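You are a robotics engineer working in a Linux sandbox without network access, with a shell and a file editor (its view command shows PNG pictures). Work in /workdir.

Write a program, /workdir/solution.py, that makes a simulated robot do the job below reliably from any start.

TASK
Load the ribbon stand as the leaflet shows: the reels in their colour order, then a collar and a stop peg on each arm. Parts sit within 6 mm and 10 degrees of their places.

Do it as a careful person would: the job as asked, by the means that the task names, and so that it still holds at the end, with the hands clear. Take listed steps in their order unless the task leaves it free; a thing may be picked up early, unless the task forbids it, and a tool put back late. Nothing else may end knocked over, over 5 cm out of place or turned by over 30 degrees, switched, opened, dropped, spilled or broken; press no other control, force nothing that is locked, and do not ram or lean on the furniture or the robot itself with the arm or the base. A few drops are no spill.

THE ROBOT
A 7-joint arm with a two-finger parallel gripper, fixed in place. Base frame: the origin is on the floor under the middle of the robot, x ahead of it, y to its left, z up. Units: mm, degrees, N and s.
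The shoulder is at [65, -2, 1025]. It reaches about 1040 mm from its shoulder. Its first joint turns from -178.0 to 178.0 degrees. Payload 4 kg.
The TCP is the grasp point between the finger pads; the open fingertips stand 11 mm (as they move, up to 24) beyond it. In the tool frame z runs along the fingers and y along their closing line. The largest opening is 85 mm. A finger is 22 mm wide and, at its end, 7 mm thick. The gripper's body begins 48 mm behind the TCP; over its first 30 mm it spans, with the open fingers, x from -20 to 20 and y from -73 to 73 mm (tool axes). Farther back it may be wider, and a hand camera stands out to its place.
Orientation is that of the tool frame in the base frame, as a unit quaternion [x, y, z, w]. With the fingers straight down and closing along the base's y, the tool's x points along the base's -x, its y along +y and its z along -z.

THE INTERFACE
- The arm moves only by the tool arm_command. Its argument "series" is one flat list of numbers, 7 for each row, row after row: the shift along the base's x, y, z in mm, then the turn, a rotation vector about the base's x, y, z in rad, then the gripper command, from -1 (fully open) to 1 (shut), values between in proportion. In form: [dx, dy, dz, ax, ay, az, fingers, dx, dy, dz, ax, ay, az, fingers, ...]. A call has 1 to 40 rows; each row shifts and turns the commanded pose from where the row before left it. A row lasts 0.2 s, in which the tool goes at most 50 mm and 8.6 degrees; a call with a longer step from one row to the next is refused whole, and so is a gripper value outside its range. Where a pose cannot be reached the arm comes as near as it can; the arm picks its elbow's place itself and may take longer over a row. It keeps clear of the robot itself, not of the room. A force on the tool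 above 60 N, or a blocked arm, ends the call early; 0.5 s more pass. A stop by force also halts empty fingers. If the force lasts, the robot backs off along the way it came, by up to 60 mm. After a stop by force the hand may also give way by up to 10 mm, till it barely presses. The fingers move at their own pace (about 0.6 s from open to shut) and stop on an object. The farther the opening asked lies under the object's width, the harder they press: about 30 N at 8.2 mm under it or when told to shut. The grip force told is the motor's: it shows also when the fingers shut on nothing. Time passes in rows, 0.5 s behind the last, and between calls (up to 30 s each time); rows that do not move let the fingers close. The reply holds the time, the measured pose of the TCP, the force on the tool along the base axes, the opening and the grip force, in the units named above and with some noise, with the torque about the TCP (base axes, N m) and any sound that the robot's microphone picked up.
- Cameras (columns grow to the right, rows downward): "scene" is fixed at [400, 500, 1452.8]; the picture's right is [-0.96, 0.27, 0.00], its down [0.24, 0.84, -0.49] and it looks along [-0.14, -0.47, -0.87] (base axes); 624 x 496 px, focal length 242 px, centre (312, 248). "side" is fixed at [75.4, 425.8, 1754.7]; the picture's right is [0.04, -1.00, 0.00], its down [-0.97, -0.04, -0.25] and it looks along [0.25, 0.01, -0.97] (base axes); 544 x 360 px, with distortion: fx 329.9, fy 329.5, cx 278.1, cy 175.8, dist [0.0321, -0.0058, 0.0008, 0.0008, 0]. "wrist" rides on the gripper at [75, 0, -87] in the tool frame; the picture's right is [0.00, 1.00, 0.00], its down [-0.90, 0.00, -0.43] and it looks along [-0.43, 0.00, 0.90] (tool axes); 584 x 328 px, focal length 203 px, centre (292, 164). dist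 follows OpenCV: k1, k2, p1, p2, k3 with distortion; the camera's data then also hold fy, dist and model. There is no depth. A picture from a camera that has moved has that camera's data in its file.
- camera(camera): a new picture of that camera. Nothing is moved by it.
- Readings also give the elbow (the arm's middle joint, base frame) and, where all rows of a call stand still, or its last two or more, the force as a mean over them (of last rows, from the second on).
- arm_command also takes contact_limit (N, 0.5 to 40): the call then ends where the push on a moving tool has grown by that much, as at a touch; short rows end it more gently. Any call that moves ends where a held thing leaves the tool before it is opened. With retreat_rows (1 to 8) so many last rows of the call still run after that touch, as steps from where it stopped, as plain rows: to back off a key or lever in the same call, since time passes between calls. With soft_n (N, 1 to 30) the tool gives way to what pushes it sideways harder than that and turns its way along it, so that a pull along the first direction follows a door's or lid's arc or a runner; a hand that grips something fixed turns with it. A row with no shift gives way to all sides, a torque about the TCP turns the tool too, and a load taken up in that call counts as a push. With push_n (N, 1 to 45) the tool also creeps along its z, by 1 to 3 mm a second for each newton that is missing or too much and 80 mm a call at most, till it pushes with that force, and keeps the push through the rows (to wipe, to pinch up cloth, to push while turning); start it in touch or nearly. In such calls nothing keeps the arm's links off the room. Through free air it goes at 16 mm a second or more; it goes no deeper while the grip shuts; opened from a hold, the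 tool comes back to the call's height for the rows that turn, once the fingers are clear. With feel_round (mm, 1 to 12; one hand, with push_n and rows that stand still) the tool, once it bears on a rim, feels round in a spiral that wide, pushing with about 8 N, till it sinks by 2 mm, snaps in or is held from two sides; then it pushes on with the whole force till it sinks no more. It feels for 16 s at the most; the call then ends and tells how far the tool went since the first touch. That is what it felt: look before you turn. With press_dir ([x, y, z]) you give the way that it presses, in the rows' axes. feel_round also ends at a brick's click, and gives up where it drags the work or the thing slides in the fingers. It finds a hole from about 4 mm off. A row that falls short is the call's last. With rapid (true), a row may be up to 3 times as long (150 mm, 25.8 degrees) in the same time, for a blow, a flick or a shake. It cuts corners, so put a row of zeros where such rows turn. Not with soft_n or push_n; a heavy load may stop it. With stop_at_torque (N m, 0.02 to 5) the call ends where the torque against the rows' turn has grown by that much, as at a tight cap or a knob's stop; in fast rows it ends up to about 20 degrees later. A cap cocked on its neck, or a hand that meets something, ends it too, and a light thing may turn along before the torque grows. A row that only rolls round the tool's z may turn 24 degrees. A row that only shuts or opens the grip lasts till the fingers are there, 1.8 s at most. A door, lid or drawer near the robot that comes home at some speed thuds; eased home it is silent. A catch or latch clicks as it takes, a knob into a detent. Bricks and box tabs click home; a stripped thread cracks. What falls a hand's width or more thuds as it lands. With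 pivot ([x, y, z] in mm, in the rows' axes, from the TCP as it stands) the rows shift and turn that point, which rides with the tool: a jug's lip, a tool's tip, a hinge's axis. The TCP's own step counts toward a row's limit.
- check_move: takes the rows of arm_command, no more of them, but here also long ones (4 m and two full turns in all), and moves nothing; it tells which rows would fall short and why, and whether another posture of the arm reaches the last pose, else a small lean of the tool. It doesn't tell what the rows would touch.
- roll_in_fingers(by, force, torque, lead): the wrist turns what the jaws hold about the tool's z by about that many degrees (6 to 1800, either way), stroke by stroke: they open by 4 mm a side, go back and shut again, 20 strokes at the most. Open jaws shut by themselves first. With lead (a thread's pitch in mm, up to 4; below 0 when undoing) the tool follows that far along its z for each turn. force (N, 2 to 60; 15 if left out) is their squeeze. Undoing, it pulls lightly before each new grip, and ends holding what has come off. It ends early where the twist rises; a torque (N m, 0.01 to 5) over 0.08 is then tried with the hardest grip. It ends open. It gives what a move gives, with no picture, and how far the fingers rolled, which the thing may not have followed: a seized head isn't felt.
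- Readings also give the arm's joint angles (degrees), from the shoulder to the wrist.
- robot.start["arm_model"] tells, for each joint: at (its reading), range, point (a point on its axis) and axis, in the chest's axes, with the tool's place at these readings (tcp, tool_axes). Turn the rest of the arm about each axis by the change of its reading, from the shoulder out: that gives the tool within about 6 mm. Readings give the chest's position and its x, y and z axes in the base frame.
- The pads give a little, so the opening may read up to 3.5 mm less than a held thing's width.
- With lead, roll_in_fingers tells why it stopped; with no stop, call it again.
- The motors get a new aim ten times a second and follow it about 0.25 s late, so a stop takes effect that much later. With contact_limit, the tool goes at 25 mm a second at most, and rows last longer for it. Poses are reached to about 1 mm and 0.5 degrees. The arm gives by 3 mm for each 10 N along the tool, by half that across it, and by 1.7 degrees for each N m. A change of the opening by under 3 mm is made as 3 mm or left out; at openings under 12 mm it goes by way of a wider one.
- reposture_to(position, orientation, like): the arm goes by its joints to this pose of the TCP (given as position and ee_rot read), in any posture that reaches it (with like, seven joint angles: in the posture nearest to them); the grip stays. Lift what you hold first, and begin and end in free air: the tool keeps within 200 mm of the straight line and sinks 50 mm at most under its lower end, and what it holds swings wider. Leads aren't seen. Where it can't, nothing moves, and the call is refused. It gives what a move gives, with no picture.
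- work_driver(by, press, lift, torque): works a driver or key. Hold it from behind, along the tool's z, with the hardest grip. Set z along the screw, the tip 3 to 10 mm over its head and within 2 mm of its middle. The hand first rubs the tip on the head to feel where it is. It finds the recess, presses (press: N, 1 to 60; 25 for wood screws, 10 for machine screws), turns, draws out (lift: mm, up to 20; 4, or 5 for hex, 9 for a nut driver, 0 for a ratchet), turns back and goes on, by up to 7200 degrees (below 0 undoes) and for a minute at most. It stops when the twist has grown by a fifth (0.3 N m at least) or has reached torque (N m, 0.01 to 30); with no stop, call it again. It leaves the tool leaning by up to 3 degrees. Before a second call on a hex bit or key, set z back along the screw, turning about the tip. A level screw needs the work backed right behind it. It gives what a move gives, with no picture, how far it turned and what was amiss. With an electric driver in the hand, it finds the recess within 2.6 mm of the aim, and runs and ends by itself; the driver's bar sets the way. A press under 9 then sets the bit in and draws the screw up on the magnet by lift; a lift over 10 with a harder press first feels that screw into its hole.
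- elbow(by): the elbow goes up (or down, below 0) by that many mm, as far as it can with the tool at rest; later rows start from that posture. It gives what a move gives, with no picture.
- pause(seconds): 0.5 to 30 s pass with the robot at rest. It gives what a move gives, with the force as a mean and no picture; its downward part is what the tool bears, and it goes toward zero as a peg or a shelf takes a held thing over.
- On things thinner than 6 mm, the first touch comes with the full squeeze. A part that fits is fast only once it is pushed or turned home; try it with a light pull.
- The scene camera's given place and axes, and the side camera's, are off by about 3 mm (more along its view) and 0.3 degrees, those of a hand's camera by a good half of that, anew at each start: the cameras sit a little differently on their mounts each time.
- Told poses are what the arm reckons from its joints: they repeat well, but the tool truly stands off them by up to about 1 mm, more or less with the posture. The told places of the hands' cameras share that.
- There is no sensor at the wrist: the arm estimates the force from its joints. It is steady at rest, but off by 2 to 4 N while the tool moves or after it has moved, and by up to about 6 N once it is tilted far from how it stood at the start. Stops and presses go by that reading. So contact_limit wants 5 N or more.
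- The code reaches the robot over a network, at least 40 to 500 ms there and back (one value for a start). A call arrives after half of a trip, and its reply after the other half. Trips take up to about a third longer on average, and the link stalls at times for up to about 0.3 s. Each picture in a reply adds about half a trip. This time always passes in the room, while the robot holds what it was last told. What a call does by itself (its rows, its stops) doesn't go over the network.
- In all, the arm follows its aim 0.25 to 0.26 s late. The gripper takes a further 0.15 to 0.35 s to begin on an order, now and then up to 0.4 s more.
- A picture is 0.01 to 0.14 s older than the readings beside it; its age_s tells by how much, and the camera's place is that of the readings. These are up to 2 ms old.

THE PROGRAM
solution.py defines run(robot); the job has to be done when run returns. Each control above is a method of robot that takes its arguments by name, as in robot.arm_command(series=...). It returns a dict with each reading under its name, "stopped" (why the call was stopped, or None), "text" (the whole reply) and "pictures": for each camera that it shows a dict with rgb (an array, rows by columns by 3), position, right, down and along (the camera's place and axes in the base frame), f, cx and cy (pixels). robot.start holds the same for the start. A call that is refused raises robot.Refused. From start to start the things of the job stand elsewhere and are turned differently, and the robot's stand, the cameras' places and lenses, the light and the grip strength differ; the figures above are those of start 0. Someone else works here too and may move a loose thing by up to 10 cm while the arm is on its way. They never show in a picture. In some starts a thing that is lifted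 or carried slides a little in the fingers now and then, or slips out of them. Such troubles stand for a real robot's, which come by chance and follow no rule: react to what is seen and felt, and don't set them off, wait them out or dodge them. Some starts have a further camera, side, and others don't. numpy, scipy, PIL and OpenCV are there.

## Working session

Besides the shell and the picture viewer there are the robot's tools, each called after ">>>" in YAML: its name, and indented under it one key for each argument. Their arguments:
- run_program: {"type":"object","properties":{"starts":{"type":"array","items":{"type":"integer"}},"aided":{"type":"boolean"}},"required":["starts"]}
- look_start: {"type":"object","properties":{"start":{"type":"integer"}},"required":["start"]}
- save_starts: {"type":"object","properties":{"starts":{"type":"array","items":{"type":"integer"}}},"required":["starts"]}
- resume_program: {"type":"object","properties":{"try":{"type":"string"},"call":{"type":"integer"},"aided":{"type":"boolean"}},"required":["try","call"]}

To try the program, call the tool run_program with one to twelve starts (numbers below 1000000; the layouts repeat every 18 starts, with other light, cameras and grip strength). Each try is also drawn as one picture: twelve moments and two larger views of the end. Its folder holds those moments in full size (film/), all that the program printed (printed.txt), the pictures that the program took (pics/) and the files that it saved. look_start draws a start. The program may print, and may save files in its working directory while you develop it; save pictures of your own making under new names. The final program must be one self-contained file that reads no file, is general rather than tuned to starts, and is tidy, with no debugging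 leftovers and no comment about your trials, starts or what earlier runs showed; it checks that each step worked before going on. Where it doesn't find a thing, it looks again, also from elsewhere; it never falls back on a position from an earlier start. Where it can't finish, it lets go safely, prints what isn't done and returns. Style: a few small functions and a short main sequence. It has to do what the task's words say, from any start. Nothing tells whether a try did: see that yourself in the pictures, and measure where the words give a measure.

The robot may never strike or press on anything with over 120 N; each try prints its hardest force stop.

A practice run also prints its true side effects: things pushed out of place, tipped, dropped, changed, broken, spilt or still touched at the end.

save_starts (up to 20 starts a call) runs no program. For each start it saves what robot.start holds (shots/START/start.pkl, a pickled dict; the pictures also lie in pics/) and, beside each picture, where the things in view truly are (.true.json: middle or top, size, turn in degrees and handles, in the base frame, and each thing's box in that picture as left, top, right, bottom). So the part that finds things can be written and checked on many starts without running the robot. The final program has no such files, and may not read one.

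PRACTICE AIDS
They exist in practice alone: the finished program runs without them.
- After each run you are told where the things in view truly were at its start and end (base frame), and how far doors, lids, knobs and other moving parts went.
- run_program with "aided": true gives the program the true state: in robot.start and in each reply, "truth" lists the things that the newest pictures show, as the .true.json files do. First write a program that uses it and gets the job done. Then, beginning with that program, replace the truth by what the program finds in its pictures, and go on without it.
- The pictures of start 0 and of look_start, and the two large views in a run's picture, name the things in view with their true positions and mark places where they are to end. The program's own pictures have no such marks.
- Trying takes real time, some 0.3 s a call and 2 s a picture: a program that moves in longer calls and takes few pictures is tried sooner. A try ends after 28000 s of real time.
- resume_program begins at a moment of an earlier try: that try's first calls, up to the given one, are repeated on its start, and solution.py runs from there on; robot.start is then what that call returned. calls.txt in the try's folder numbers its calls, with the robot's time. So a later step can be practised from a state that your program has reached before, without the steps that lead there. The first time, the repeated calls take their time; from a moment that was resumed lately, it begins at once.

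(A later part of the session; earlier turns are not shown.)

```bash
cd /workdir && wc -l dev/*.py && cat dev/base.py dev/vis.py
```

```text
  153 dev/base.py
  121 dev/dbg.py
   24 dev/fault.py
  457 dev/job.py
  161 dev/parts.py
  121 dev/vis.py
 1037 total
from contextlib import suppress
from itertools import chain, combinations, islice, product

import cv2
import numpy as np
from scipy.ndimage import map_coordinates
from scipy.optimize import least_squares
from scipy.spatial.transform import Rotation

UP = np.array([0.0, 0.0, 1.0])
LENS = np.array([75.0, 0.0, -87.0])     # the wrist camera's place and axes in the tool frame
LENS_AXES = Rotation.from_euler("zy", [90, -25.5], degrees=True)
OPEN = 85.2


def unit(v):
    return v / np.linalg.norm(v, axis=-1, keepdims=True)


def level(heading):
    return np.array([np.cos(np.radians(heading)), np.sin(np.radians(heading)), 0.0])


def bearing(v):
    return np.degrees(np.arctan2(v[1], v[0]))


def wrap(angle):
    return (angle + 180) % 360 - 180


def attitude(heading, pitch=0.0, roll=0.0):
    """Fingers down and the camera facing `heading`; `pitch` tips the fingers that way, `roll` to its left."""
    return Rotation.from_euler("ZXY", [heading, roll, 180 - pitch], degrees=True)


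def turn_between(one, other):
    return np.degrees((one * other.inv()).magnitude())


class Retry(Exception):
    """A step did not work; it is begun again from a new look."""


class Arm:
    def __init__(self, robot):
        self.robot, self.state, self.opening = robot, robot.start, OPEN
        self.held = None        # the part in the fingers, in the tool's frame
        self.blocked = []       # poses that the present step could not get to
        self.shoulder = np.array(robot.start["chest position"]) + robot.start["arm_model"]["point"][0] * np.array([1, 1, 0])

    @property
    def position(self):
        return np.array(self.state["position"], float)

    @property
    def rotation(self):
        return Rotation.from_quat(self.state["ee_rot"])

    def move(self, position, rotation=None, step=35.0, touch=None):
        """Moves straight. With `touch` (N) it stops at a contact; any other stop is trouble."""
        shift = position - self.position
        turn = np.zeros(3) if rotation is None else (rotation * self.rotation.inv()).as_rotvec()
        count = int(max(np.linalg.norm(shift) / step, np.linalg.norm(turn) / 0.12)) + 1
        rows = [[*(shift / count), *(turn / count), 1 - 2 * self.opening / OPEN]] * count
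        guard = {"contact_limit": touch} if touch else {}
        for i in range(0, count, 40):
            self.state = self.robot.arm_command(series=np.ravel(rows[i:i + 40]).tolist(), **guard)
            if self.state["stopped"] and touch:
                return
            if self.state["stopped"]:
                raise Retry(self.state["stopped"])

    def settle(self, position, rotation, within):
        for _ in range(5):
            self.move(position, rotation)
            if np.linalg.norm(self.position - position) < within:
                return

    def rest(self):
        self.state = self.robot.pause(seconds=0.5)

    def grip(self, opening):
        self.opening = opening
        self.state = self.robot.arm_command(series=[0.0] * 6 + [1 - 2 * opening / OPEN])

    def back_off(self, distance):
        self.move(self.position - self.rotation.apply([0, 0, distance]), step=20)

    def look(self):
        return View(self.robot.camera(camera="wrist")["pictures"]["wrist"], self.position, self.rotation)

    def feel_round(self, way, width):
        """Presses lightly that way and spirals till what is held sinks in."""
        self.state = self.robot.arm_command(series=[0.0] * 6 + [1.0], push_n=8, feel_round=width, press_dir=way.tolist())

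    def posture(self, position, rotation):
        """Joint angles for a pose with the elbow up and the wrist bent, or None if it is not well within reach."""
        model = self.robot.start["arm_model"]
        wrist = position - rotation.apply([0, 0, 310]) - self.shoulder
        if not 280 < np.linalg.norm(wrist) < 722:
            return None
        joints = list(zip(model["at"], np.array(model["axis"]), np.array(model["point"])))
        tool = np.vstack([model["tcp"], model["tcp"] + 300 * np.array(model["tool_axes"])])
        goal = position - self.robot.start["chest position"] + np.vstack([np.zeros(3), 300 * rotation.as_matrix().T])

        def miss(angles):
            points = tool
            for angle, (at, axis, point) in reversed(list(zip(np.insert(angles, 2, 0), joints))):
                points = (points - point) @ cv2.Rodrigues(np.radians(at - angle) * axis)[0] + point
            return (points - goal).ravel()

        roll = wrap(180 - bearing(wrist) + bearing(rotation.apply([-1, 0, 0])))
        found = least_squares(miss, [bearing(wrist), 30, 70, 0, 80, roll], max_nfev=30)
        angles = wrap(np.insert(found.x, 2, 0))
        low, high = np.transpose(model["range"])
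        free = np.all((angles > low + 6) & (angles < high - 6)) and max(abs(angles[[0, 4]])) < 100 and angles[5] > 14
        return angles if free and found.cost < 1 else None

    def swing(self, position, rotation):
        """Goes by the joints, so that the elbow stays up and the wrist turns the way that is free."""
        like = self.posture(position, rotation)
        if like is None:
            raise Retry("out of reach")
        roll = like[6] - self.state["joint angles"][6]
        if abs(roll) > 160:
            self.move(self.position, self.rotation * Rotation.from_euler("z", -roll / 2, degrees=True))
        try:
            self.state = self.robot.reposture_to(position=position.tolist(), orientation=rotation.as_quat().tolist(), like=like.tolist())
        except self.robot.Refused as refusal:
            self.give_up(position, rotation, refusal)
        if self.state["stopped"]:
            raise Retry(self.state["stopped"])

    def glide(self, position, rotation, step, clear):
        """Goes straight, with the wrist rolling the way that is free, if all that way is in reach and `clear`. Tells whether it did."""
        like, origin, start = self.posture(position, rotation), self.position, self.rotation
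        if like is None:
            return False
        roll = UP * np.radians(self.state["joint angles"][6] - like[6])
        rest = (rotation * (start * Rotation.from_rotvec(roll)).inv()).as_rotvec()
        stages = int(abs(roll[2]) + np.linalg.norm(rest)) + 1
        way = [(origin + share * (position - origin), Rotation.from_rotvec(share * rest) * start * Rotation.from_rotvec(share * roll))
               for share in np.linspace(0, 1, 8 * stages + 1)[1:]]
        if not all(clear(*pose) and self.posture(*pose) is not None for pose in way):
            return False
        for pose in way[7::8]:
            self.move(*pose, step)
        return turn_between(self.rotation, rotation) < 5

    def give_up(self, position, rotation, reason):
        self.blocked.append((position, rotation))
        raise Retry(reason)


# Ranges of hue and saturation for each colour. Each further range widens the ones before it. The rod is as pale as a collar.
COLOURS = {
    "red": [(348, 372, 0.5, 1)], "purple": [(262, 305, 0.3, 1)], "blue": [(205, 235, 0.35, 1)], "green": [(105, 165, 0.3, 1)],
    "pink": [(312, 348, 0.3, 0.75), (312, 348, 0.15, 0.75)],
    "yellow": [(39, 64, 0.7, 1), (46, 64, 0.45, 1), (50, 66, 0.2, 1)],
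    "collar": [(39, 66, 0.17, 0.45), (37, 66, 0.12, 0.5), (35, 66, 0.12, 0.55), (32, 66, 0.12, 0.45)],
    "brown": [(12, 35, 0.35, 1)],
}
ROD_END, ROD_RADIUS, ROD_HEIGHT, HOLE_AT, HOLE_RISE = 136.0, 8.0, 110.0, 118.0, 6.8
RINGS = ("red", "yellow", "green", "blue", "pink", "purple", "collar")
LEFT, RIGHT = 1, -1


class View:
    """One picture of the wrist camera, with the hand's pose at that moment."""
    white = None                # colour of the grey table
    mount = np.zeros(6)         # how the camera sits off its nominal place: mm and degrees

    def __init__(self, picture, position, rotation):
        self.picture, self.position, self.rotation = picture, position, rotation
        rgb = picture["rgb"].astype(np.float32)
        if View.white is None:
            light = rgb[rgb.sum(2) > np.percentile(rgb.sum(2), 60)]
            View.white = np.median(light / light[:, 1:2], axis=0)
        self.rgb = rgb / View.white
        self.hsv = cv2.split(cv2.cvtColor(cv2.GaussianBlur(self.rgb, (0, 0), 0.7), cv2.COLOR_RGB2HSV))
        self.middle = np.array([picture["cx"], picture["cy"]])
        self.rings = []         # the loose rings, where they have been looked for
        self.place()

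    def place(self):
        self.eye = self.position + self.rotation.apply(LENS + View.mount[:3])
        self.axes = (self.rotation * LENS_AXES * Rotation.from_rotvec(View.mount[3:], degrees=True)).as_matrix()
        return self

    def project(self, points):
        seen = (points - self.eye) @ self.axes
        return self.middle + self.picture["f"] * seen[..., :2] / np.maximum(seen[..., 2:], 1)

    def onto(self, pixels, height):
        """Where the pixels' rays meet a level plane."""
        rays = np.insert(pixels - self.middle, 2, self.picture["f"], axis=-1) @ self.axes.T
        return self.eye + rays * (height - self.eye[2]) / np.minimum(rays[..., 2:], -1)

    def sample(self, image, points):
        pixels = np.atleast_2d(self.project(points).astype(np.float32) - 0.5)
        return map_coordinates(image, [pixels[..., 1], pixels[..., 0]], order=1, cval=np.nan)

    def colours(self, pixels):
        return cv2.remap(self.rgb, np.float32(pixels - 0.5), None, cv2.INTER_CUBIC, borderMode=cv2.BORDER_REPLICATE)

    def edges(self, pixels, ways):
        """How far along each way the strongest edge near each pixel lies."""
        steps = np.arange(-4, 4.1, 0.25)
        colours = self.colours(pixels[:, None] + steps[:, None] * ways[:, None])
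        weights = (np.linalg.norm(colours[:, 4:] - colours[:, :-4], axis=2) + 0.1) ** 4 * np.exp(-steps[2:-2] ** 2 / 4)
        return (pixels * ways).sum(1) + weights @ steps[2:-2] / weights.sum(1)

    def masks(self, colour):
        hue, saturation, value = self.hsv
        ranges = [((hue - a) % 360 < b - a) & (saturation > c) & (saturation <= d) for a, b, c, d in COLOURS[colour]]
        return np.uint8(np.logical_or.accumulate(ranges) & (saturation * value > 17))

    def outlines(self, colour):
        """For each width of the colour's range, the outlines of its patches."""
        found = [cv2.findContours(cv2.medianBlur(mask, 3), cv2.RETR_EXTERNAL, cv2.CHAIN_APPROX_NONE)[0]
                 for mask in self.masks(colour)]
        return [[outline[:, 0] + 0.5 for outline in outlines if len(outline) >= 10] for outlines in found]


def spot_rod(view):
    """The rod's two ends, from two pale bars in line with a brown post between them."""
    drop = 400.0
    bars = [view.onto(o, view.eye[2] - drop)[:, :2].astype(np.float32) for o in view.outlines("collar")[1] if len(o) > 40]
    best, ends = 0, None
    for one, other in combinations(bars, 2):
        middle, (length, width), angle = cv2.minAreaRect(np.vstack([one, other]))
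        if width > length:
            length, width, angle = width, length, angle + 90
        areas = np.array([cv2.contourArea(one), cv2.contourArea(other)])
        if not 9 * width < length < 30 * width or areas.min() < 0.17 * length * width or length < best:
            continue
        line = np.append(middle, view.eye[2] - drop) + np.outer(np.linspace(-0.5, 0.5, 41), level(angle)) * length
        if np.nansum(view.sample(np.float32(view.masks("brown")[0]), line[17:24])) > 2:
            best, ends = length, view.eye + (line[[0, -1]] - view.eye) * 2 * ROD_END / length
    return ends


def spot_hole(view, near, slack):
    """The pixel of the dark peg hole, with pale wood round it, within `slack` mm of where it is expected."""
    x, y = np.mgrid[-20:20:0.4, -20:20:0.4]
    points = near + np.dstack([x, y, 0 * x])
    patch = view.sample(view.rgb[..., 0], points)
    rise = unit(view.eye - near)[2]
    if np.isnan(patch).any() or rise < 0.5:
        return None
    spots = cv2.GaussianBlur(patch, (0, 0), 4) - cv2.morphologyEx(patch, cv2.MORPH_CLOSE, np.ones((31, 31)))
    i = np.where(np.hypot(x, y) < slack, spots, np.inf).argmin()
    around = np.hypot(x - x.flat[i], y - y.flat[i])
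    dark, wood = patch[around < 2].min(), np.percentile(patch[around < 9], 85)
    weight = np.clip(((wood + dark) / 2 - patch) / (wood - dark), 0, 0.3) * (around < 5.5)
    pale = view.sample(np.float32(view.masks("collar")[-1]), points[abs(around - 6.5) < 0.5]).mean()
    if dark > 0.6 * wood or pale < 0.5 or not 20 < 0.16 * (weight > 0).sum() < 70:
        return None
    return view.project((points * weight[..., None]).sum((0, 1)) / weight.sum())


def adjust(holes, sightings):
    """Fits both holes and the camera's seat on its mount to all sightings of the holes."""
    def errors(x):
        View.mount, holes = x[:6], x[6:].reshape(2, 3)
        seen = [(view.place().project(holes[i]) - pixel) / 0.25 for view, i, pixel in sightings]
        shape = [np.linalg.norm(holes[0] - holes[1]) - 2 * HOLE_AT, holes[0, 2] - holes[1, 2]]
        return np.concatenate([*seen, x[:3] / [1.5, 1.2, 2.5], x[3:6] / 0.2, np.array(shape) / 0.4, (holes.ravel() - start) / 20])

    start = holes.ravel()
    fit = least_squares(errors, np.r_[View.mount, start], loss="soft_l1", x_scale="jac")
    View.mount = fit.x[:6]
    return fit.x[6:].reshape(2, 3)
```

```bash
cd /workdir && cat dev/parts.py
```

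```text
# Each part is round about its axis: (radius, place along the axis) of its rims.
SHAPES = {"collar": [(18.5, -7), (20, -5.5), (20, 5.5), (18.5, 7)], "peg": [(5, -11), (7, -8), (7, 8), (5, 11), (3, 35), (2, 37)]}
REEL_SHAPE, BORE = [(28.6, -13), (29, -12.6), (29, 12.6), (28.6, 13)], 9.4
WAYS = np.array([level(a)[:2] for a in np.arange(0, 360, 10)])
DISC = np.array([(x, y, 0) for x, y in product(np.linspace(-1, 1, 31), repeat=2) if np.hypot(x, y) <= 1])


class Stand:
    """The stand's frame: to the left along the rod, ahead (away from the robot), above the table."""

    def __init__(self, holes):
        self.holes = {LEFT: holes[0], RIGHT: holes[1]}
        self.left = unit((holes[0] - holes[1]) * [1, 1, 0])
        self.ahead = np.cross(self.left, UP)
        self.foot = holes.mean(0) - UP * (ROD_HEIGHT + HOLE_RISE)
        self.table = self.foot[2]

    def at(self, left, ahead, height):
        return self.foot + left * self.left + ahead * self.ahead + height * UP

    def local(self, points):
        return (points - self.foot) @ np.array([self.left, self.ahead, UP]).T


class Part:
    """A reel (named by its colour), collar or peg. A peg's axis runs from its head's centre to its tip."""

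    def __init__(self, kind, centre, axis):
        self.kind, self.centre, self.axis, self.misfit = kind, centre, axis, 0.0
        self.shape = np.array(SHAPES.get(kind, REEL_SHAPE), float)
        self.radius, self.half = self.shape[:, 0].max(), -self.shape[0, 1]

    @property
    def pitch(self):
        """For a held part, the hand's pitch that lays its axis level."""
        return wrap(2 * bearing([self.axis[0], -self.axis[2]])) / 2

    def placed(self, position, rotation):
        """A held part as it lies when the hand has that pose."""
        return Part(self.kind, position + rotation.apply(self.centre), rotation.apply(self.axis))

    def distance(self, points):
        along = (points - self.centre) @ self.axis
        across = np.linalg.norm(np.cross(points - self.centre, self.axis), axis=1)
        return np.hypot(np.maximum(abs(along) - self.half, 0), np.maximum(across - self.radius, 0))

    def rims(self):
        across = unit(np.cross(self.axis, [0.5, 0.5, 0.7]))
        circle = WAYS @ np.array([across, np.cross(self.axis, across)])
        return np.vstack([self.centre + along * self.axis + radius * circle for radius, along in self.shape])


def extremes(view, ring):
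    """The pixels that bound the ring's silhouette in each of the WAYS."""
    pixels = view.project(ring.rims())
    return pixels[(pixels @ WAYS.T).argmax(0)]


def fit(view, ring, reach):
    """Slides and turns the ring on the table till its silhouette reaches that far in each of the WAYS."""
    def moved(x):
        return Part(ring.kind, ring.centre + [x[0], x[1], 0], Rotation.from_rotvec(UP * x[2] / 30).apply(ring.axis))

    found = least_squares(lambda x: np.r_[(extremes(view, moved(x)) * WAYS).sum(1) - reach, x / 200], np.ones(3),
                          loss="soft_l1", f_scale=0.5, diff_step=1e-3, ftol=1e-3, max_nfev=25)
    ring = moved(found.x)
    ring.misfit = np.abs(found.fun).mean()
    return ring


def find_face(view, ring):
    """Searches from coarse to fine for the pose in the tool's frame where the held ring shows its colour and the sharpest rims."""
    circle = np.insert(WAYS, 0, 0, axis=1)
    face = ring.shape[0, 0]
    rims = [(face, ring.half, circle), (BORE, ring.half, circle), (face, -ring.half, circle[circle[:, 2] < -0.7])]
    points = np.vstack([radius * ways + [along, 0, 0] for radius, along, ways in rims])
    outward = np.vstack([ways for _, _, ways in rims])
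    band = np.vstack([radius * circle[::3] + [ring.half, 0, 0] for radius in (BORE + 3, face - 3)])
    mask = np.float32(view.masks(ring.kind)[-1])
    sight = unit(-LENS)
    slides = np.array([2 * sight, np.cross(sight, [0, 1, 0]), [0, 1, 0]])

    def score(centres, pitch, reach):
        turn = view.rotation * Rotation.from_euler("y", pitch, degrees=True)
        middles = view.position + view.rotation.apply(centres)[:, None]
        inner, outer = (view.colours(view.project(middles + turn.apply(points + d * outward))) for d in (-reach, reach))
        coloured = np.nan_to_num(view.sample(mask, middles + turn.apply(band))).mean(1)
        return np.sqrt(np.linalg.norm(inner - outer, axis=2)).mean(1) * (0.2 + np.minimum(coloured, 0.85))

    centres, pitch = np.array(list(product(np.arange(-18, 18, 1.5), (-1, 1), np.arange(-33, 26, 1.5)))), ring.pitch
    for step, count in ((1.5, 6), (0.7, 3), (0.3, 3), (0.15, 3)):
        pitches = pitch + 3 * step * np.arange(-count, count + 1)
        scores = np.array([score(centres, a, max(step, 0.6)) for a in pitches])
        i, j = np.unravel_index(scores.argmax(), scores.shape)
        centre, pitch = centres[j], pitches[i]
        centres = centre + 0.46 * step * np.array(list(product(range(-3, 4), range(-3, 4), (-1, 0, 1)))) @ slides
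    return Part(ring.kind, centre * [1, 0, 1], Rotation.from_euler("y", pitch, degrees=True).apply([1, 0, 0]))


def spot_rings(view, stand, kind):
    """The reels or collars of that kind that stand on edge or lie flat, each fitted both ways."""
    model, rings = Part(kind, UP, UP), []
    core = np.float32(view.masks(kind)[:2].max(0))
    for outline in chain(*view.outlines(kind)):
        rim = view.onto(outline, stand.table + model.radius)
        if not 0.5 < cv2.contourArea(cv2.convexHull(rim[:, :2].astype(np.float32))) / (4 * model.radius * model.half) < 5:
            continue
        corners = outline[(outline @ WAYS.T).argmax(0)]
        poses = [(level(a), model.radius + 2) for a in (0, 60, 120)] + [(UP, model.half)]
        ring = min((fit(view, Part(kind, view.onto(outline.mean(0), stand.table + height), axis), view.edges(corners, WAYS))
                    for axis, height in poses), key=lambda ring: ring.misfit)
        ring = rough = fit(view, ring, (corners * WAYS).sum(1) + 0.5)
        for _ in range(3):
            ring = fit(view, ring, view.edges(extremes(view, ring), WAYS))
        ring.misfit = rough.misfit
        if ring.misfit < 2 and np.mean(view.sample(core, 0.75 * ring.rims() + 0.25 * ring.centre) > 0.5) > 0.15:
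            rings.append(ring)
    return rings


def spot_pegs(view, stand):
    """The loose pegs: a dark grey spot of the head's size, with a narrow pale streak beside it unless the peg stands on its tip."""
    pixel = (view.eye[2] - stand.table) / view.picture["f"]
    value = cv2.GaussianBlur(view.hsv[2], (0, 0), 3.5 / pixel)
    table = np.percentile(value, 70)
    streak = cv2.GaussianBlur(view.rgb @ np.float32([0, 2, -1.2]), (0, 0), 1 / pixel) / table
    spots = np.argwhere((value == cv2.erode(value, np.ones((7, 7)))) & (value < 0.7 * table))[:, ::-1] + 0.5
    ways, pegs = np.c_[WAYS, np.zeros(len(WAYS))], []
    for head in view.onto(spots, stand.table + 7):
        dark, around = view.sample(value, head)[0], np.median(view.sample(value, head + 20 * ways))
        if not around > max(1.4 * dark, 0.6 * table):
            continue
        for _ in range(3):
            inside = view.sample(view.hsv[2], head + 15.5 * DISC) < 0.6 * dark + 0.4 * around
            head = head + np.average(15.5 * DISC, 0, inside + 1e-6)
        shafts = head + np.array([18, 24, 30])[:, None, None] * ways
        flanks = [view.sample(streak, shafts + side * np.cross(ways, UP)) for side in (-8, 8)]
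        score = np.nan_to_num(view.sample(streak, shafts) - np.maximum(*flanks), nan=-1).mean(0)
        tint = 2 * view.sample(view.hsv[1], head)[0]
        if score.max() > 0.09 and 0.24 < inside.mean() < 0.83:
            pegs.append(Part("peg", head, unit(np.maximum(score / score.max() - 0.5, 0) * (ways @ ways[score.argmax()] > 0.9) @ ways)))
            pegs[-1].misfit = 0.15 / score.max() + tint
        if 0.15 < inside.mean() < 0.83 and score.max() < 0.25 and view.sample(value, head + 24 * ways).min() > 1.8 * dark:
            pegs.append(Part("peg", view.onto(view.project(head), stand.table + 37), -UP))
            pegs[-1].misfit = 0.6 + tint
    return pegs


def spot(view, stand, kind):
    """The loose parts of that kind in the picture, best first, without what is on the rod or on the leaflet."""
    rod = view.project(np.array([stand.at(left, 0, ROD_HEIGHT + up) for left in np.arange(-ROD_END, ROD_END, 3) for up in (0, 15)]))
    margin = 14 * view.picture["f"] / (view.eye[2] - stand.table)
    parts = []
    for part in sorted(spot_pegs(view, stand) if kind == "peg" else spot_rings(view, stand, kind), key=lambda p: p.misfit):
        left, ahead, _ = stand.local(part.centre)
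        if (abs(left) < 430 and -330 < ahead < 170 and np.linalg.norm(rod - view.project(part.centre), axis=1).min() > margin
                and all(np.linalg.norm(part.centre - other.centre) > part.radius for other in parts)):
            parts.append(part)
    return parts
```

```bash
cd /workdir && sed -n 1,420p dev/job.py
```

```text
SAFE, CARRY = 215.0, 118.0     # heights over the stand and over the rack
HIGH_LANE, LOW_LANE = -110.0, (-95.0, 62.0)     # ways between the two: how far ahead, and how high the low one is
# The loaded stand and the rack's block as boxes: ahead, half length, half depth, bottom, top.
BOXES = np.array([(0, 45, 60, 0, 16), (0, 65, 11, 0, 16), (0, 15, 30, 0, 138), (0, 107, 29, 79, 137), (0, 136, 8, 102, 140),
                  (-189, 40, 16, 0, 30)], float)
LOOKOUTS = [(0, -220), (-170, -200), (170, -200), (0, -120), (-280, -100), (280, -100), (-200, 20), (200, 20)]
GENTLE = 9.0     # mm a row with a part in the hand: slow enough that it would not roll far if it fell
OPENINGS = {"peg": 26, "collar": 66}
ATTEMPTS = 20
# Cost and pitch for taking a ring that lies flat. Taken aslant, it can be stood on its edge with the opposite slant.
FLAT_GRASPS = [(0, -45), (1, 45), (2, 35), (3, -55), (8, 0), (9, -20), (9, 20)]
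# Where a peg's tip tries for its hole, along and across the hand's heading.
POKES = [(0, 0), (1.6, 0), (-1.6, 0), (0.8, 1.4), (-0.8, -1.4), (0.8, -1.4), (-0.8, 1.4), (3.2, 0), (-3.2, 0)]


def fingertips(opening):
    """How far the fingertips stand beyond the TCP."""
    return np.interp(opening, [14, 30, 56, 70, OPEN], [24, 23.4, 19, 16, 11])


def raised(stand, position):
    return np.append(position[:2], max(position[2], stand.table + SAFE))


def reachable(arm, stand, position, rotation):
    return all(arm.posture(p, rotation) is not None for p in (position, raised(stand, position)))


def travel(arm, stand, position, rotation):
    """Up to the safe height, across and down again."""
    if arm.position[2] < stand.table + SAFE - 5:
        arm.move(raised(stand, arm.position))
    arm.swing(raised(stand, position), rotation)
    if position[2] < stand.table + SAFE:
        arm.move(position, rotation)


def carry(arm, stand, view, position, rotation):
    """Takes what is held out to the lane in front of the stand, along it while the hand turns, and on to the position.
    A ring stays low while that way is clear, so that it could not fall far. Where the lane is out of reach, it goes over the top."""
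    def through(lane, height, limit):
        here, there = stand.local(arm.position), stand.local(position)
        legs = [(np.clip(here[0], -200, 200), lane, arm.rotation, GENTLE), (np.clip(there[0], -200, 200), lane, rotation, 2 * GENTLE),
                (*there[:2], rotation, GENTLE)]
        return all(arm.glide(stand.at(left, ahead, height), turned, step, lambda *pose: hazard(stand, view, *pose, width) < limit)
                   for left, ahead, turned, step in legs)

    width, high = arm.state["width"], max(CARRY, stand.local(position)[2])
    if arm.held.kind == "peg" or not through(*LOW_LANE, 20):
        arm.move(np.append(arm.position[:2], stand.table + CARRY), step=2 * GENTLE)
        if not through(HIGH_LANE, high, np.inf):
            travel(arm, stand, position, rotation)
    arm.move(position, rotation, step=GENTLE)


def hazard(stand, view, position, rotation, opening):
    """A penalty for a pose in which the hand, as a set of balls, comes near anything, there or on its way in."""
    half, tip = opening / 2, fingertips(opening)
    finger = [(-7, half + 4, tip - 4, 4), (7, half + 4, tip - 4, 4), (0, half + 6, -10, 12), (0, half + 10, -32, 12)]
    finger += [(x, y, z - back, 24) for x, y, z in ((0, half + 8, -60), (75, 25, -92)) for back in (0, 45, 90)]
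    body = [(0, 0, -105, 46), (0, 0, -170, 55), (0, 0, -240, 60), (0, 0, -310, 80)]
    balls = np.vstack([finger, np.multiply(finger, [1, -1, 1, 1]), body])
    centres, radii = position + rotation.apply(balls[:, :3]), balls[:, 3]
    left, ahead, height = stand.local(centres).T
    boxes = [np.linalg.norm(np.maximum([abs(left) - a, abs(ahead - middle) - b, np.maximum(low - height, height - high)], 0), axis=0)
             for middle, a, b, low, high in BOXES]
    rings = [ring.distance(centres) for ring in view.rings]
    gaps = np.vstack([*boxes, *rings, np.where(radii > 12, height, np.inf)]) - radii
    towards_leaflet = max(0, (ahead + radii - 0.35 * height - 50).max())
    shadows = (centres - np.outer(height - 15, UP))[:, None] + (radii[:, None, None] + 3) * DISC[::13]
    clutter = (view.sample(view.hsv[1], shadows) > 0.25).mean(1) @ np.clip(1 - (height - radii) / 50, 0, 1)
    return (np.maximum(0, np.minimum(radii, 10) - gaps) ** 2).sum() / 4 + 10 * clutter + towards_leaflet / 2


def approachable(arm, stand, position, rotation):
    return all(reachable(arm, stand, position - rotation.apply([0, 0, gap]), rotation) for gap in (0, 150))


def best_poses(arm, stand, view, poses, opening, count=1):
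    """Of (cost, position, rotation), the best few within reach, by their cost and hazard; those like a blocked one come late."""
    def total(cost, position, rotation):
        alike = sum(np.linalg.norm((position - p)[:2]) < 200 and turn_between(rotation, r) < 22 for p, r in arm.blocked)
        leaning_back = max(0, -rotation.apply(UP) @ stand.ahead - 0.3)
        return cost + 20 * alike + 20 * leaning_back + hazard(stand, view, position, rotation, opening)

    ranked = sorted(((total(*pose), *pose[1:]) for pose in poses), key=lambda pose: pose[0])
    best = list(islice((pose for cost, *pose in ranked if cost < 300 and approachable(arm, stand, *pose)), count))
    if not best:
        raise Retry("out of reach")
    return best


def low_grasp(point, height, heading, pitch, roll, opening):
    """The pose that puts the fingers' lowest edge at that height under a point."""
    rotation = attitude(heading, pitch, roll)
    nip = rotation.apply([11 * np.clip(pitch / 30, -1, 1), 0, fingertips(opening)])
    return np.append(point[:2], height + abs(np.sin(np.radians(roll))) * (opening / 2 + 7)) - nip, rotation


def grasps(stand, part, side):
    """The ways to take a part, as (cost, position, rotation). Those that cost over 5 may only serve to lay it somewhere better."""
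    along = bearing(part.axis)
    if part.kind == "peg" and part.axis[2]:
        for heading, (cost, pitch) in product(range(0, 360, 15), ((0, 45), (7, -45))):
            rotation = attitude(heading, pitch)
            yield cost + side * level(heading) @ stand.left, part.centre - rotation.apply([0, 0, 17]), rotation
    elif part.kind == "peg":
        yield 0, *low_grasp(part.centre, stand.table + 1.5, along + 180, -45, 0, 14)
        for shaft, flip, yaw, pitch, roll in product((0, 1), (0, 180), (0, 25, -25, 45, -45), (0, 20, -20, 35, 45), (0, 10, -10)):
            cost = 7 + 4 * shaft + abs(yaw) / 5 + abs(pitch) / 10 + abs(roll) / 3
            yield cost, *low_grasp(part.centre + 25 * shaft * part.axis, stand.table + 1.5, along + flip + yaw, pitch, roll, 26)
    elif abs(part.axis[2]) > 0.7:
        for heading, (cost, pitch) in product(range(0, 360, 15), FLAT_GRASPS):
            yield cost, *low_grasp(part.centre, stand.table + 2.5, heading, pitch, 0, 2 * part.radius)
    else:
        for flip, pitch, roll in product((0, 180), (0, 15, 30, -30, 45, -45), (0, 15, -15)):
            rotation = attitude(along + flip, pitch, roll)
            cost = abs(pitch) / 4 + abs(roll) / 5 + side * level(along + flip) @ stand.left
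            yield cost, part.centre - rotation.apply([-6 if part.kind == "collar" else 0, 0, 7]), rotation


def close_in(arm, stand, view, part, side, opening):
    """Nears the part in two stages and looks at each, as it may have been moved. Gives the part and its grasp."""
    def clear(parts):
        return [p for p in parts if p.misfit < (0.95 if p.kind in SHAPES else 2)]

    view.rings = [ring for ring in view.rings if np.linalg.norm(ring.centre - part.centre) > part.radius]
    position, rotation = best_poses(arm, stand, view, grasps(stand, part, side), opening)[0]
    gap = 150
    for _ in range(6):
        stand_off = position - rotation.apply([0, 0, gap])
        if gap == 150:
            travel(arm, stand, stand_off, rotation)
        else:
            arm.move(stand_off, rotation)
        seen = clear(spot(arm.look(), stand, part.kind)) or clear([part])
        if not seen:
            return None
        part, before = min(seen, key=lambda p: p.misfit + np.linalg.norm(p.centre - part.centre) / 150), position
        poses = [(cost - 4 * (turn_between(r, rotation) < 12), p, r) for cost, p, r in grasps(stand, part, side)]
        position, rotation = best_poses(arm, stand, view, poses, opening)[0]
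        steady = np.linalg.norm(position - before) < 20 and turn_between(rotation, arm.rotation) < 25
        if steady and gap < 150:
            arm.move(position - rotation.apply([0, 0, gap]), rotation)
            return part, position, rotation
        gap = 70 if steady else 150
    return None


def pick(arm, stand, view, kind, side):
    """Takes a loose part of that kind, the one most on that side first, and lifts it."""
    opening = OPENINGS.get(kind, OPEN)
    arm.grip(max(opening, 50))
    for part in sorted(spot(view, stand, kind), key=lambda p: p.misfit - side * stand.local(p.centre)[0] / 500)[:3]:
        if found := close_in(arm, stand, view, part, side, opening):
            break
    else:
        raise Retry(f"no {kind} in sight")
    part, position, rotation = found
    arm.grip(opening)
    feels_table = kind == "peg" and not part.axis[2]
    arm.move(position + rotation.apply([0, 0, 4.5 * feels_table]), rotation, step=5, touch=9)
    if np.linalg.norm(arm.position - position) > 5.5:
        arm.give_up(position, rotation, "the fingers met something")
    if feels_table:
        part.centre[2] = arm.position[2] + 7 - max(-rotation.apply([x, y, fingertips(opening)])[2] for x in (-11, 11) for y in (-20, 20))
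        arm.move(arm.position + UP, step=5)
    arm.grip(0)
    if not fits(part, arm.state["width"]):
        raise Retry(f"the fingers missed the {kind}")
    centre, axis = arm.rotation.inv().apply([part.centre - arm.position, part.axis]) * [1, 0, 1]
    arm.held = Part(kind, centre, unit(axis))
    left, ahead, _ = stand.local(arm.position)
    if abs(left) < ROD_END + 50 and abs(ahead) < 80:
        arm.back_off(80)
    else:
        arm.move(arm.position + UP * 10, step=GENTLE)
    check_grip(arm)


def fits(part, width):
    return width > 2.5 and any(-3.5 < width - 2 * radius < 2 + radius / 7 for radius in part.shape[:, 0])


def check_grip(arm):
    if not fits(arm.held, arm.state["width"]):
        raise Retry(f"the {arm.held.kind} has slipped")


def handy(arm, stand, view, part, side, limit):
    """Whether a loose part, even if it turns a little, has a grasp that costs less than the limit."""
    turned = [Part(part.kind, part.centre, Rotation.from_euler("z", a, degrees=True).apply(part.axis)) for a in (-10, 10)]
    return all(any(cost + hazard(stand, view, *pose, OPENINGS.get(part.kind, OPEN)) < limit and approachable(arm, stand, *pose)
                   for cost, *pose in grasps(stand, p, side) if cost < limit) for p in turned)


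def set_down(arm, stand, view, side):
    """Lays what is held on a bare patch of the table where it is handy; a ring on its edge if the grasp allows."""
    held, poses = arm.held, []
    pitch, height = (held.pitch, held.radius) if abs(held.pitch) < 60 else (held.pitch % 180 - 90, held.half)
    for left, ahead in product(range(-260, 261, 40), (-90, -65, -35)):
        saturation, value = (view.sample(channel, stand.at(left, ahead, 5) + 43 * DISC) for channel in view.hsv[1:])
        cover = 1 - np.mean((saturation < 0.2) & (value > 0.6 * np.percentile(view.hsv[2], 70)))
        for heading in range(0, 360, 15):
            rotation = attitude(heading, pitch)
            axis = rotation.apply(held.axis)
            liking = axis @ unit(stand.ahead - side * stand.left) if held.kind == "peg" else abs(axis @ stand.left)
            cost = 100 * cover + abs(left - side * 180) / 50 - 3 * liking + turn_between(rotation, arm.rotation) / 120
            poses.append((cost, stand.at(left, ahead, height) - rotation.apply(held.centre), rotation))
    best = best_poses(arm, stand, view, poses, arm.state["width"] + 14, 120)
    position, rotation = next(((p, r) for limit in (5, 9) for p, r in best
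                               if handy(arm, stand, view, held.placed(p, r), side, limit)), best[0])
    carry(arm, stand, view, position + UP * 30, rotation)
    let_go(arm, 50)


def release(arm, by):
    if arm.opening == 0:
        arm.grip(min(OPEN, arm.state["width"] + by))
    arm.held = None
    arm.back_off(60)


def let_go(arm, depth):
    """Lowers what is held till it rests on something, and opens. It feels twice, as one touch may be a false alarm."""
    for _ in range(2):
        arm.move(arm.position - UP * depth, step=4, touch=7)
    release(arm, 14)


def along_rod(arm, stand, side):
    """The hand's attitude for working along an arm, with a held ring in line, leaning towards the robot as far as the reach asks."""
    pitch = arm.held.pitch if arm.held else 0
    if not -15 < pitch < 22:
        raise Retry(f"the {arm.held.kind} needs another grasp")
    for lean in (15, 25, 35, 45):
        rotation = attitude(bearing(-side * stand.left), pitch, side * lean)
        if all(reachable(arm, stand, stand.at(side * left, 0, CARRY), rotation) for left in (20, 220)):
            return rotation
    raise Retry("out of reach")


def thread(arm, stand, view, side, seat):
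    """Slides the held ring along an arm till its inner face is about `seat` mm from the post's middle."""
    def aim(left):
        return stand.at(side * (left + arm.held.half), 0, ROD_HEIGHT) - rotation.apply(arm.held.centre)

    def gap():
        return side * (arm.position - aim(seat)) @ stand.left

    rotation = along_rod(arm, stand, side)
    carry(arm, stand, view, aim(ROD_END + 45), rotation)
    for _ in range(3):
        check_grip(arm)
        arm.held = find_face(arm.look(), arm.held)
        rotation = along_rod(arm, stand, side)
        arm.settle(aim(ROD_END + 6), rotation, 0.7)
        arm.move(aim(seat - 3), rotation, step=5, touch=10)
        check_grip(arm)
        if gap() > 12:
            arm.feel_round(-side * stand.left, 4)
            arm.move(arm.position - side * (gap() + 3) * stand.left, step=5, touch=10)
            check_grip(arm)
        if gap() < 12:
            return release(arm, 18)
        arm.move(arm.position + side * (ROD_END + 45 - seat - gap()) * stand.left, step=10)
    raise Retry(f"the {arm.held.kind} did not go on")


def overlook(arm, stand, attempt):
    """A picture of the whole work place with its loose rings, from another spot for each attempt."""
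    rotation = attitude(bearing(-stand.ahead), -25)
    travel(arm, stand, stand.at(*LOOKOUTS[attempt % len(LOOKOUTS)], 470) - rotation.apply(LENS), rotation)
    view = arm.look()
    view.rings = [ring for kind in RINGS for ring in spot(view, stand, kind)]
    return view


def on_rod(view, stand, kind, side, seat):
    """Whether a ring of that kind is seen round the arm, from its seat outwards."""
    axis = np.array([stand.at(side * left, 0, ROD_HEIGHT) for left in np.arange(seat, ROD_END - 2)])
    across = np.arange(-15, 16)[:, None, None] * unit(np.cross(view.eye - axis, stand.left))
    mask = np.float32(view.masks(kind)[-1])
    return (view.sample(mask, axis + across).mean(0) > 0.8).sum() >= 8


def load_ring(arm, stand, view, kind, side, seat):
    if not (on_rod(view, stand, kind, side, seat) and on_rod(overlook(arm, stand, 3), stand, kind, side, seat)):
        pick(arm, stand, view, kind, side)
        thread(arm, stand, view, side, seat)


def snug_up(arm, stand, view, kind, side, seat):
    """Pushes an arm's rings against the post with the fingers astride the rod, and checks their length."""
    rotation = along_rod(arm, stand, side)
    def aim(left):
        return stand.at(side * (left + 11), 0, ROD_HEIGHT) - rotation.apply([0, 0, 14])

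    travel(arm, stand, aim(ROD_END + 25), rotation)
    arm.grip(25)
    arm.move(aim(seat - 6), rotation, step=4, touch=9)
    off = side * (arm.position - aim(seat)) @ stand.left
    arm.move(arm.position + side * 8 * stand.left)
    arm.back_off(60)
    if abs(off) > 3:
        raise Retry("the rings are not snug")


def facing_hole(stand, side):
    return attitude(bearing(stand.ahead - side * stand.left), 45)


def insert(arm, stand, view, side):
    """Lowers the held peg into its hole, trying round about where it meets the rim, and lets it drop home."""
    rotation = facing_hole(stand, side)
    if rotation.apply(arm.held.axis)[2] > -0.99:
        raise Retry("the peg needs another grasp")
    centred = stand.holes[side] - rotation.apply(arm.held.centre + 37 * arm.held.axis)
    along = unit(stand.ahead - side * stand.left)
    carry(arm, stand, view, centred + UP * 20, rotation)
    for poke in POKES:
        above = centred + poke[0] * along + poke[1] * np.cross(UP, along)
        check_grip(arm)
        arm.settle(above + UP * 7, rotation, 0.45)
        arm.move(above - UP * 16, rotation, step=1, touch=6)
        if arm.position[2] < above[2] - 11:
            return release(arm, 7)
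        arm.move(np.append(arm.position[:2], above[2] + 9), step=10)
    arm.move(centred + UP * 40, step=10)
    raise Retry("the peg missed its hole")


def press_peg(arm, stand, side):
    """Feels for the peg's head with the shut fingers, and presses it home."""
    rotation = facing_hole(stand, side)
    home = stand.holes[side] + UP * 21 - rotation.apply([11, 0, fingertips(0)])
    travel(arm, stand, home + UP * 25, rotation)
    arm.grip(0)
    arm.move(home - UP * 6, rotation, step=2, touch=7)
    off = arm.position[2] - home[2]
    arm.move(home + UP * 25)
    if abs(off) > 3:
        raise Retry("the peg is not home")


def pegged(view, stand, side):
    """Whether a dark head is seen over the hole."""
    head = view.sample(view.hsv[2], stand.holes[side] + np.outer([12, 16, 20], UP))
    return head.max() < 0.55 * np.percentile(view.hsv[2], 70)


def load_peg(arm, stand, view, kind, side, seat):
    if not pegged(view, stand, side):
        pick(arm, stand, view, kind, side)
        insert(arm, stand, view, side)
    press_peg(arm, stand, side)


def look_from(arm, eye, rotation):
    """A picture with the camera at that place, or None if the arm does not get there."""
    with suppress(Retry):
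        arm.swing(eye - rotation.apply(LENS), rotation)
        arm.rest()
        return arm.look()


def find_rod(arm):
    """Looks round from above till two pictures agree on the rod's ends, left one first."""
    azimuths = sorted((-70, -35, 0, 35, 70), key=lambda a: abs(a - bearing(arm.position - arm.shoulder)))
    for reach, azimuth in product((430, 540), azimuths):
        ends, eye = None, arm.shoulder + level(azimuth) * reach + UP * 205
        for _ in range(3):
            view = look_from(arm, eye, attitude(bearing(arm.shoulder - eye), -38))
            before, ends = ends, view and spot_rod(view)
            if ends is None:
                break
            middle = ends.mean(0)
            if before is not None and np.linalg.norm(middle - before.mean(0)) < 25:
                return ends if np.cross(middle - arm.shoulder, ends[0] - ends[1])[2] > 0 else ends[::-1]
            eye = middle - level(bearing(middle - arm.shoulder)) * 90 + UP * 330
    raise Retry("no stand in sight")


def sight_holes(arm, higher):
    """Sights both peg holes from the attitudes that the work will use."""
    ends = find_rod(arm)
    holes = ends.mean(0) + (ends - ends.mean(0)) * HOLE_AT / ROD_END + UP * HOLE_RISE
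    sightings = []
    for side, inserting, (back, across, up) in product((LEFT, RIGHT), (False, True), ((130, 0, 200), (120, 60, 150), (140, -60, 140))):
        stand = Stand(holes)
        rotation = facing_hole(stand, side) if inserting else along_rod(arm, stand, side)
        way = level(bearing(rotation.apply([-1, 0, 0])))
        eye = stand.holes[side] - way * back + np.cross(UP, way) * across + UP * (up + higher)
        if not inserting:
            eye += way * 50 - stand.ahead * 60 + UP * 40
        if view := look_from(arm, eye, rotation):
            pixels = [spot_hole(view, hole, 15 if len(sightings) < 3 else 5) for hole in holes]
            sightings += [(view, i, pixel) for i, pixel in enumerate(pixels) if pixel is not None]
            holes = adjust(holes, sightings)
    agreeing = [i for view, i, pixel in sightings if np.linalg.norm(view.place().project(holes[i]) - pixel) < 1.2]
    if min(agreeing.count(0), agreeing.count(1)) < 4:
        raise Retry("the peg holes are not seen")
    return Stand(holes)


def measure_stand(arm):
    for higher in (0, 25, 50):
        with suppress(Retry):
            return sight_holes(arm, higher)
    raise Retry("the stand is not found")


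STEPS = [(load_ring, "blue", RIGHT, 15), (load_ring, "red", LEFT, 15), (load_ring, "pink", RIGHT, 41), (load_ring, "yellow", LEFT, 41),
         (load_ring, "purple", RIGHT, 67), (load_ring, "green", LEFT, 67), (load_ring, "collar", RIGHT, 93), (load_ring, "collar", LEFT, 93),
         (snug_up, "rings", RIGHT, 107), (snug_up, "rings", LEFT, 107), (load_peg, "peg", RIGHT, HOLE_AT), (load_peg, "peg", LEFT, HOLE_AT)]


def recover(arm, stand, view, side):
```

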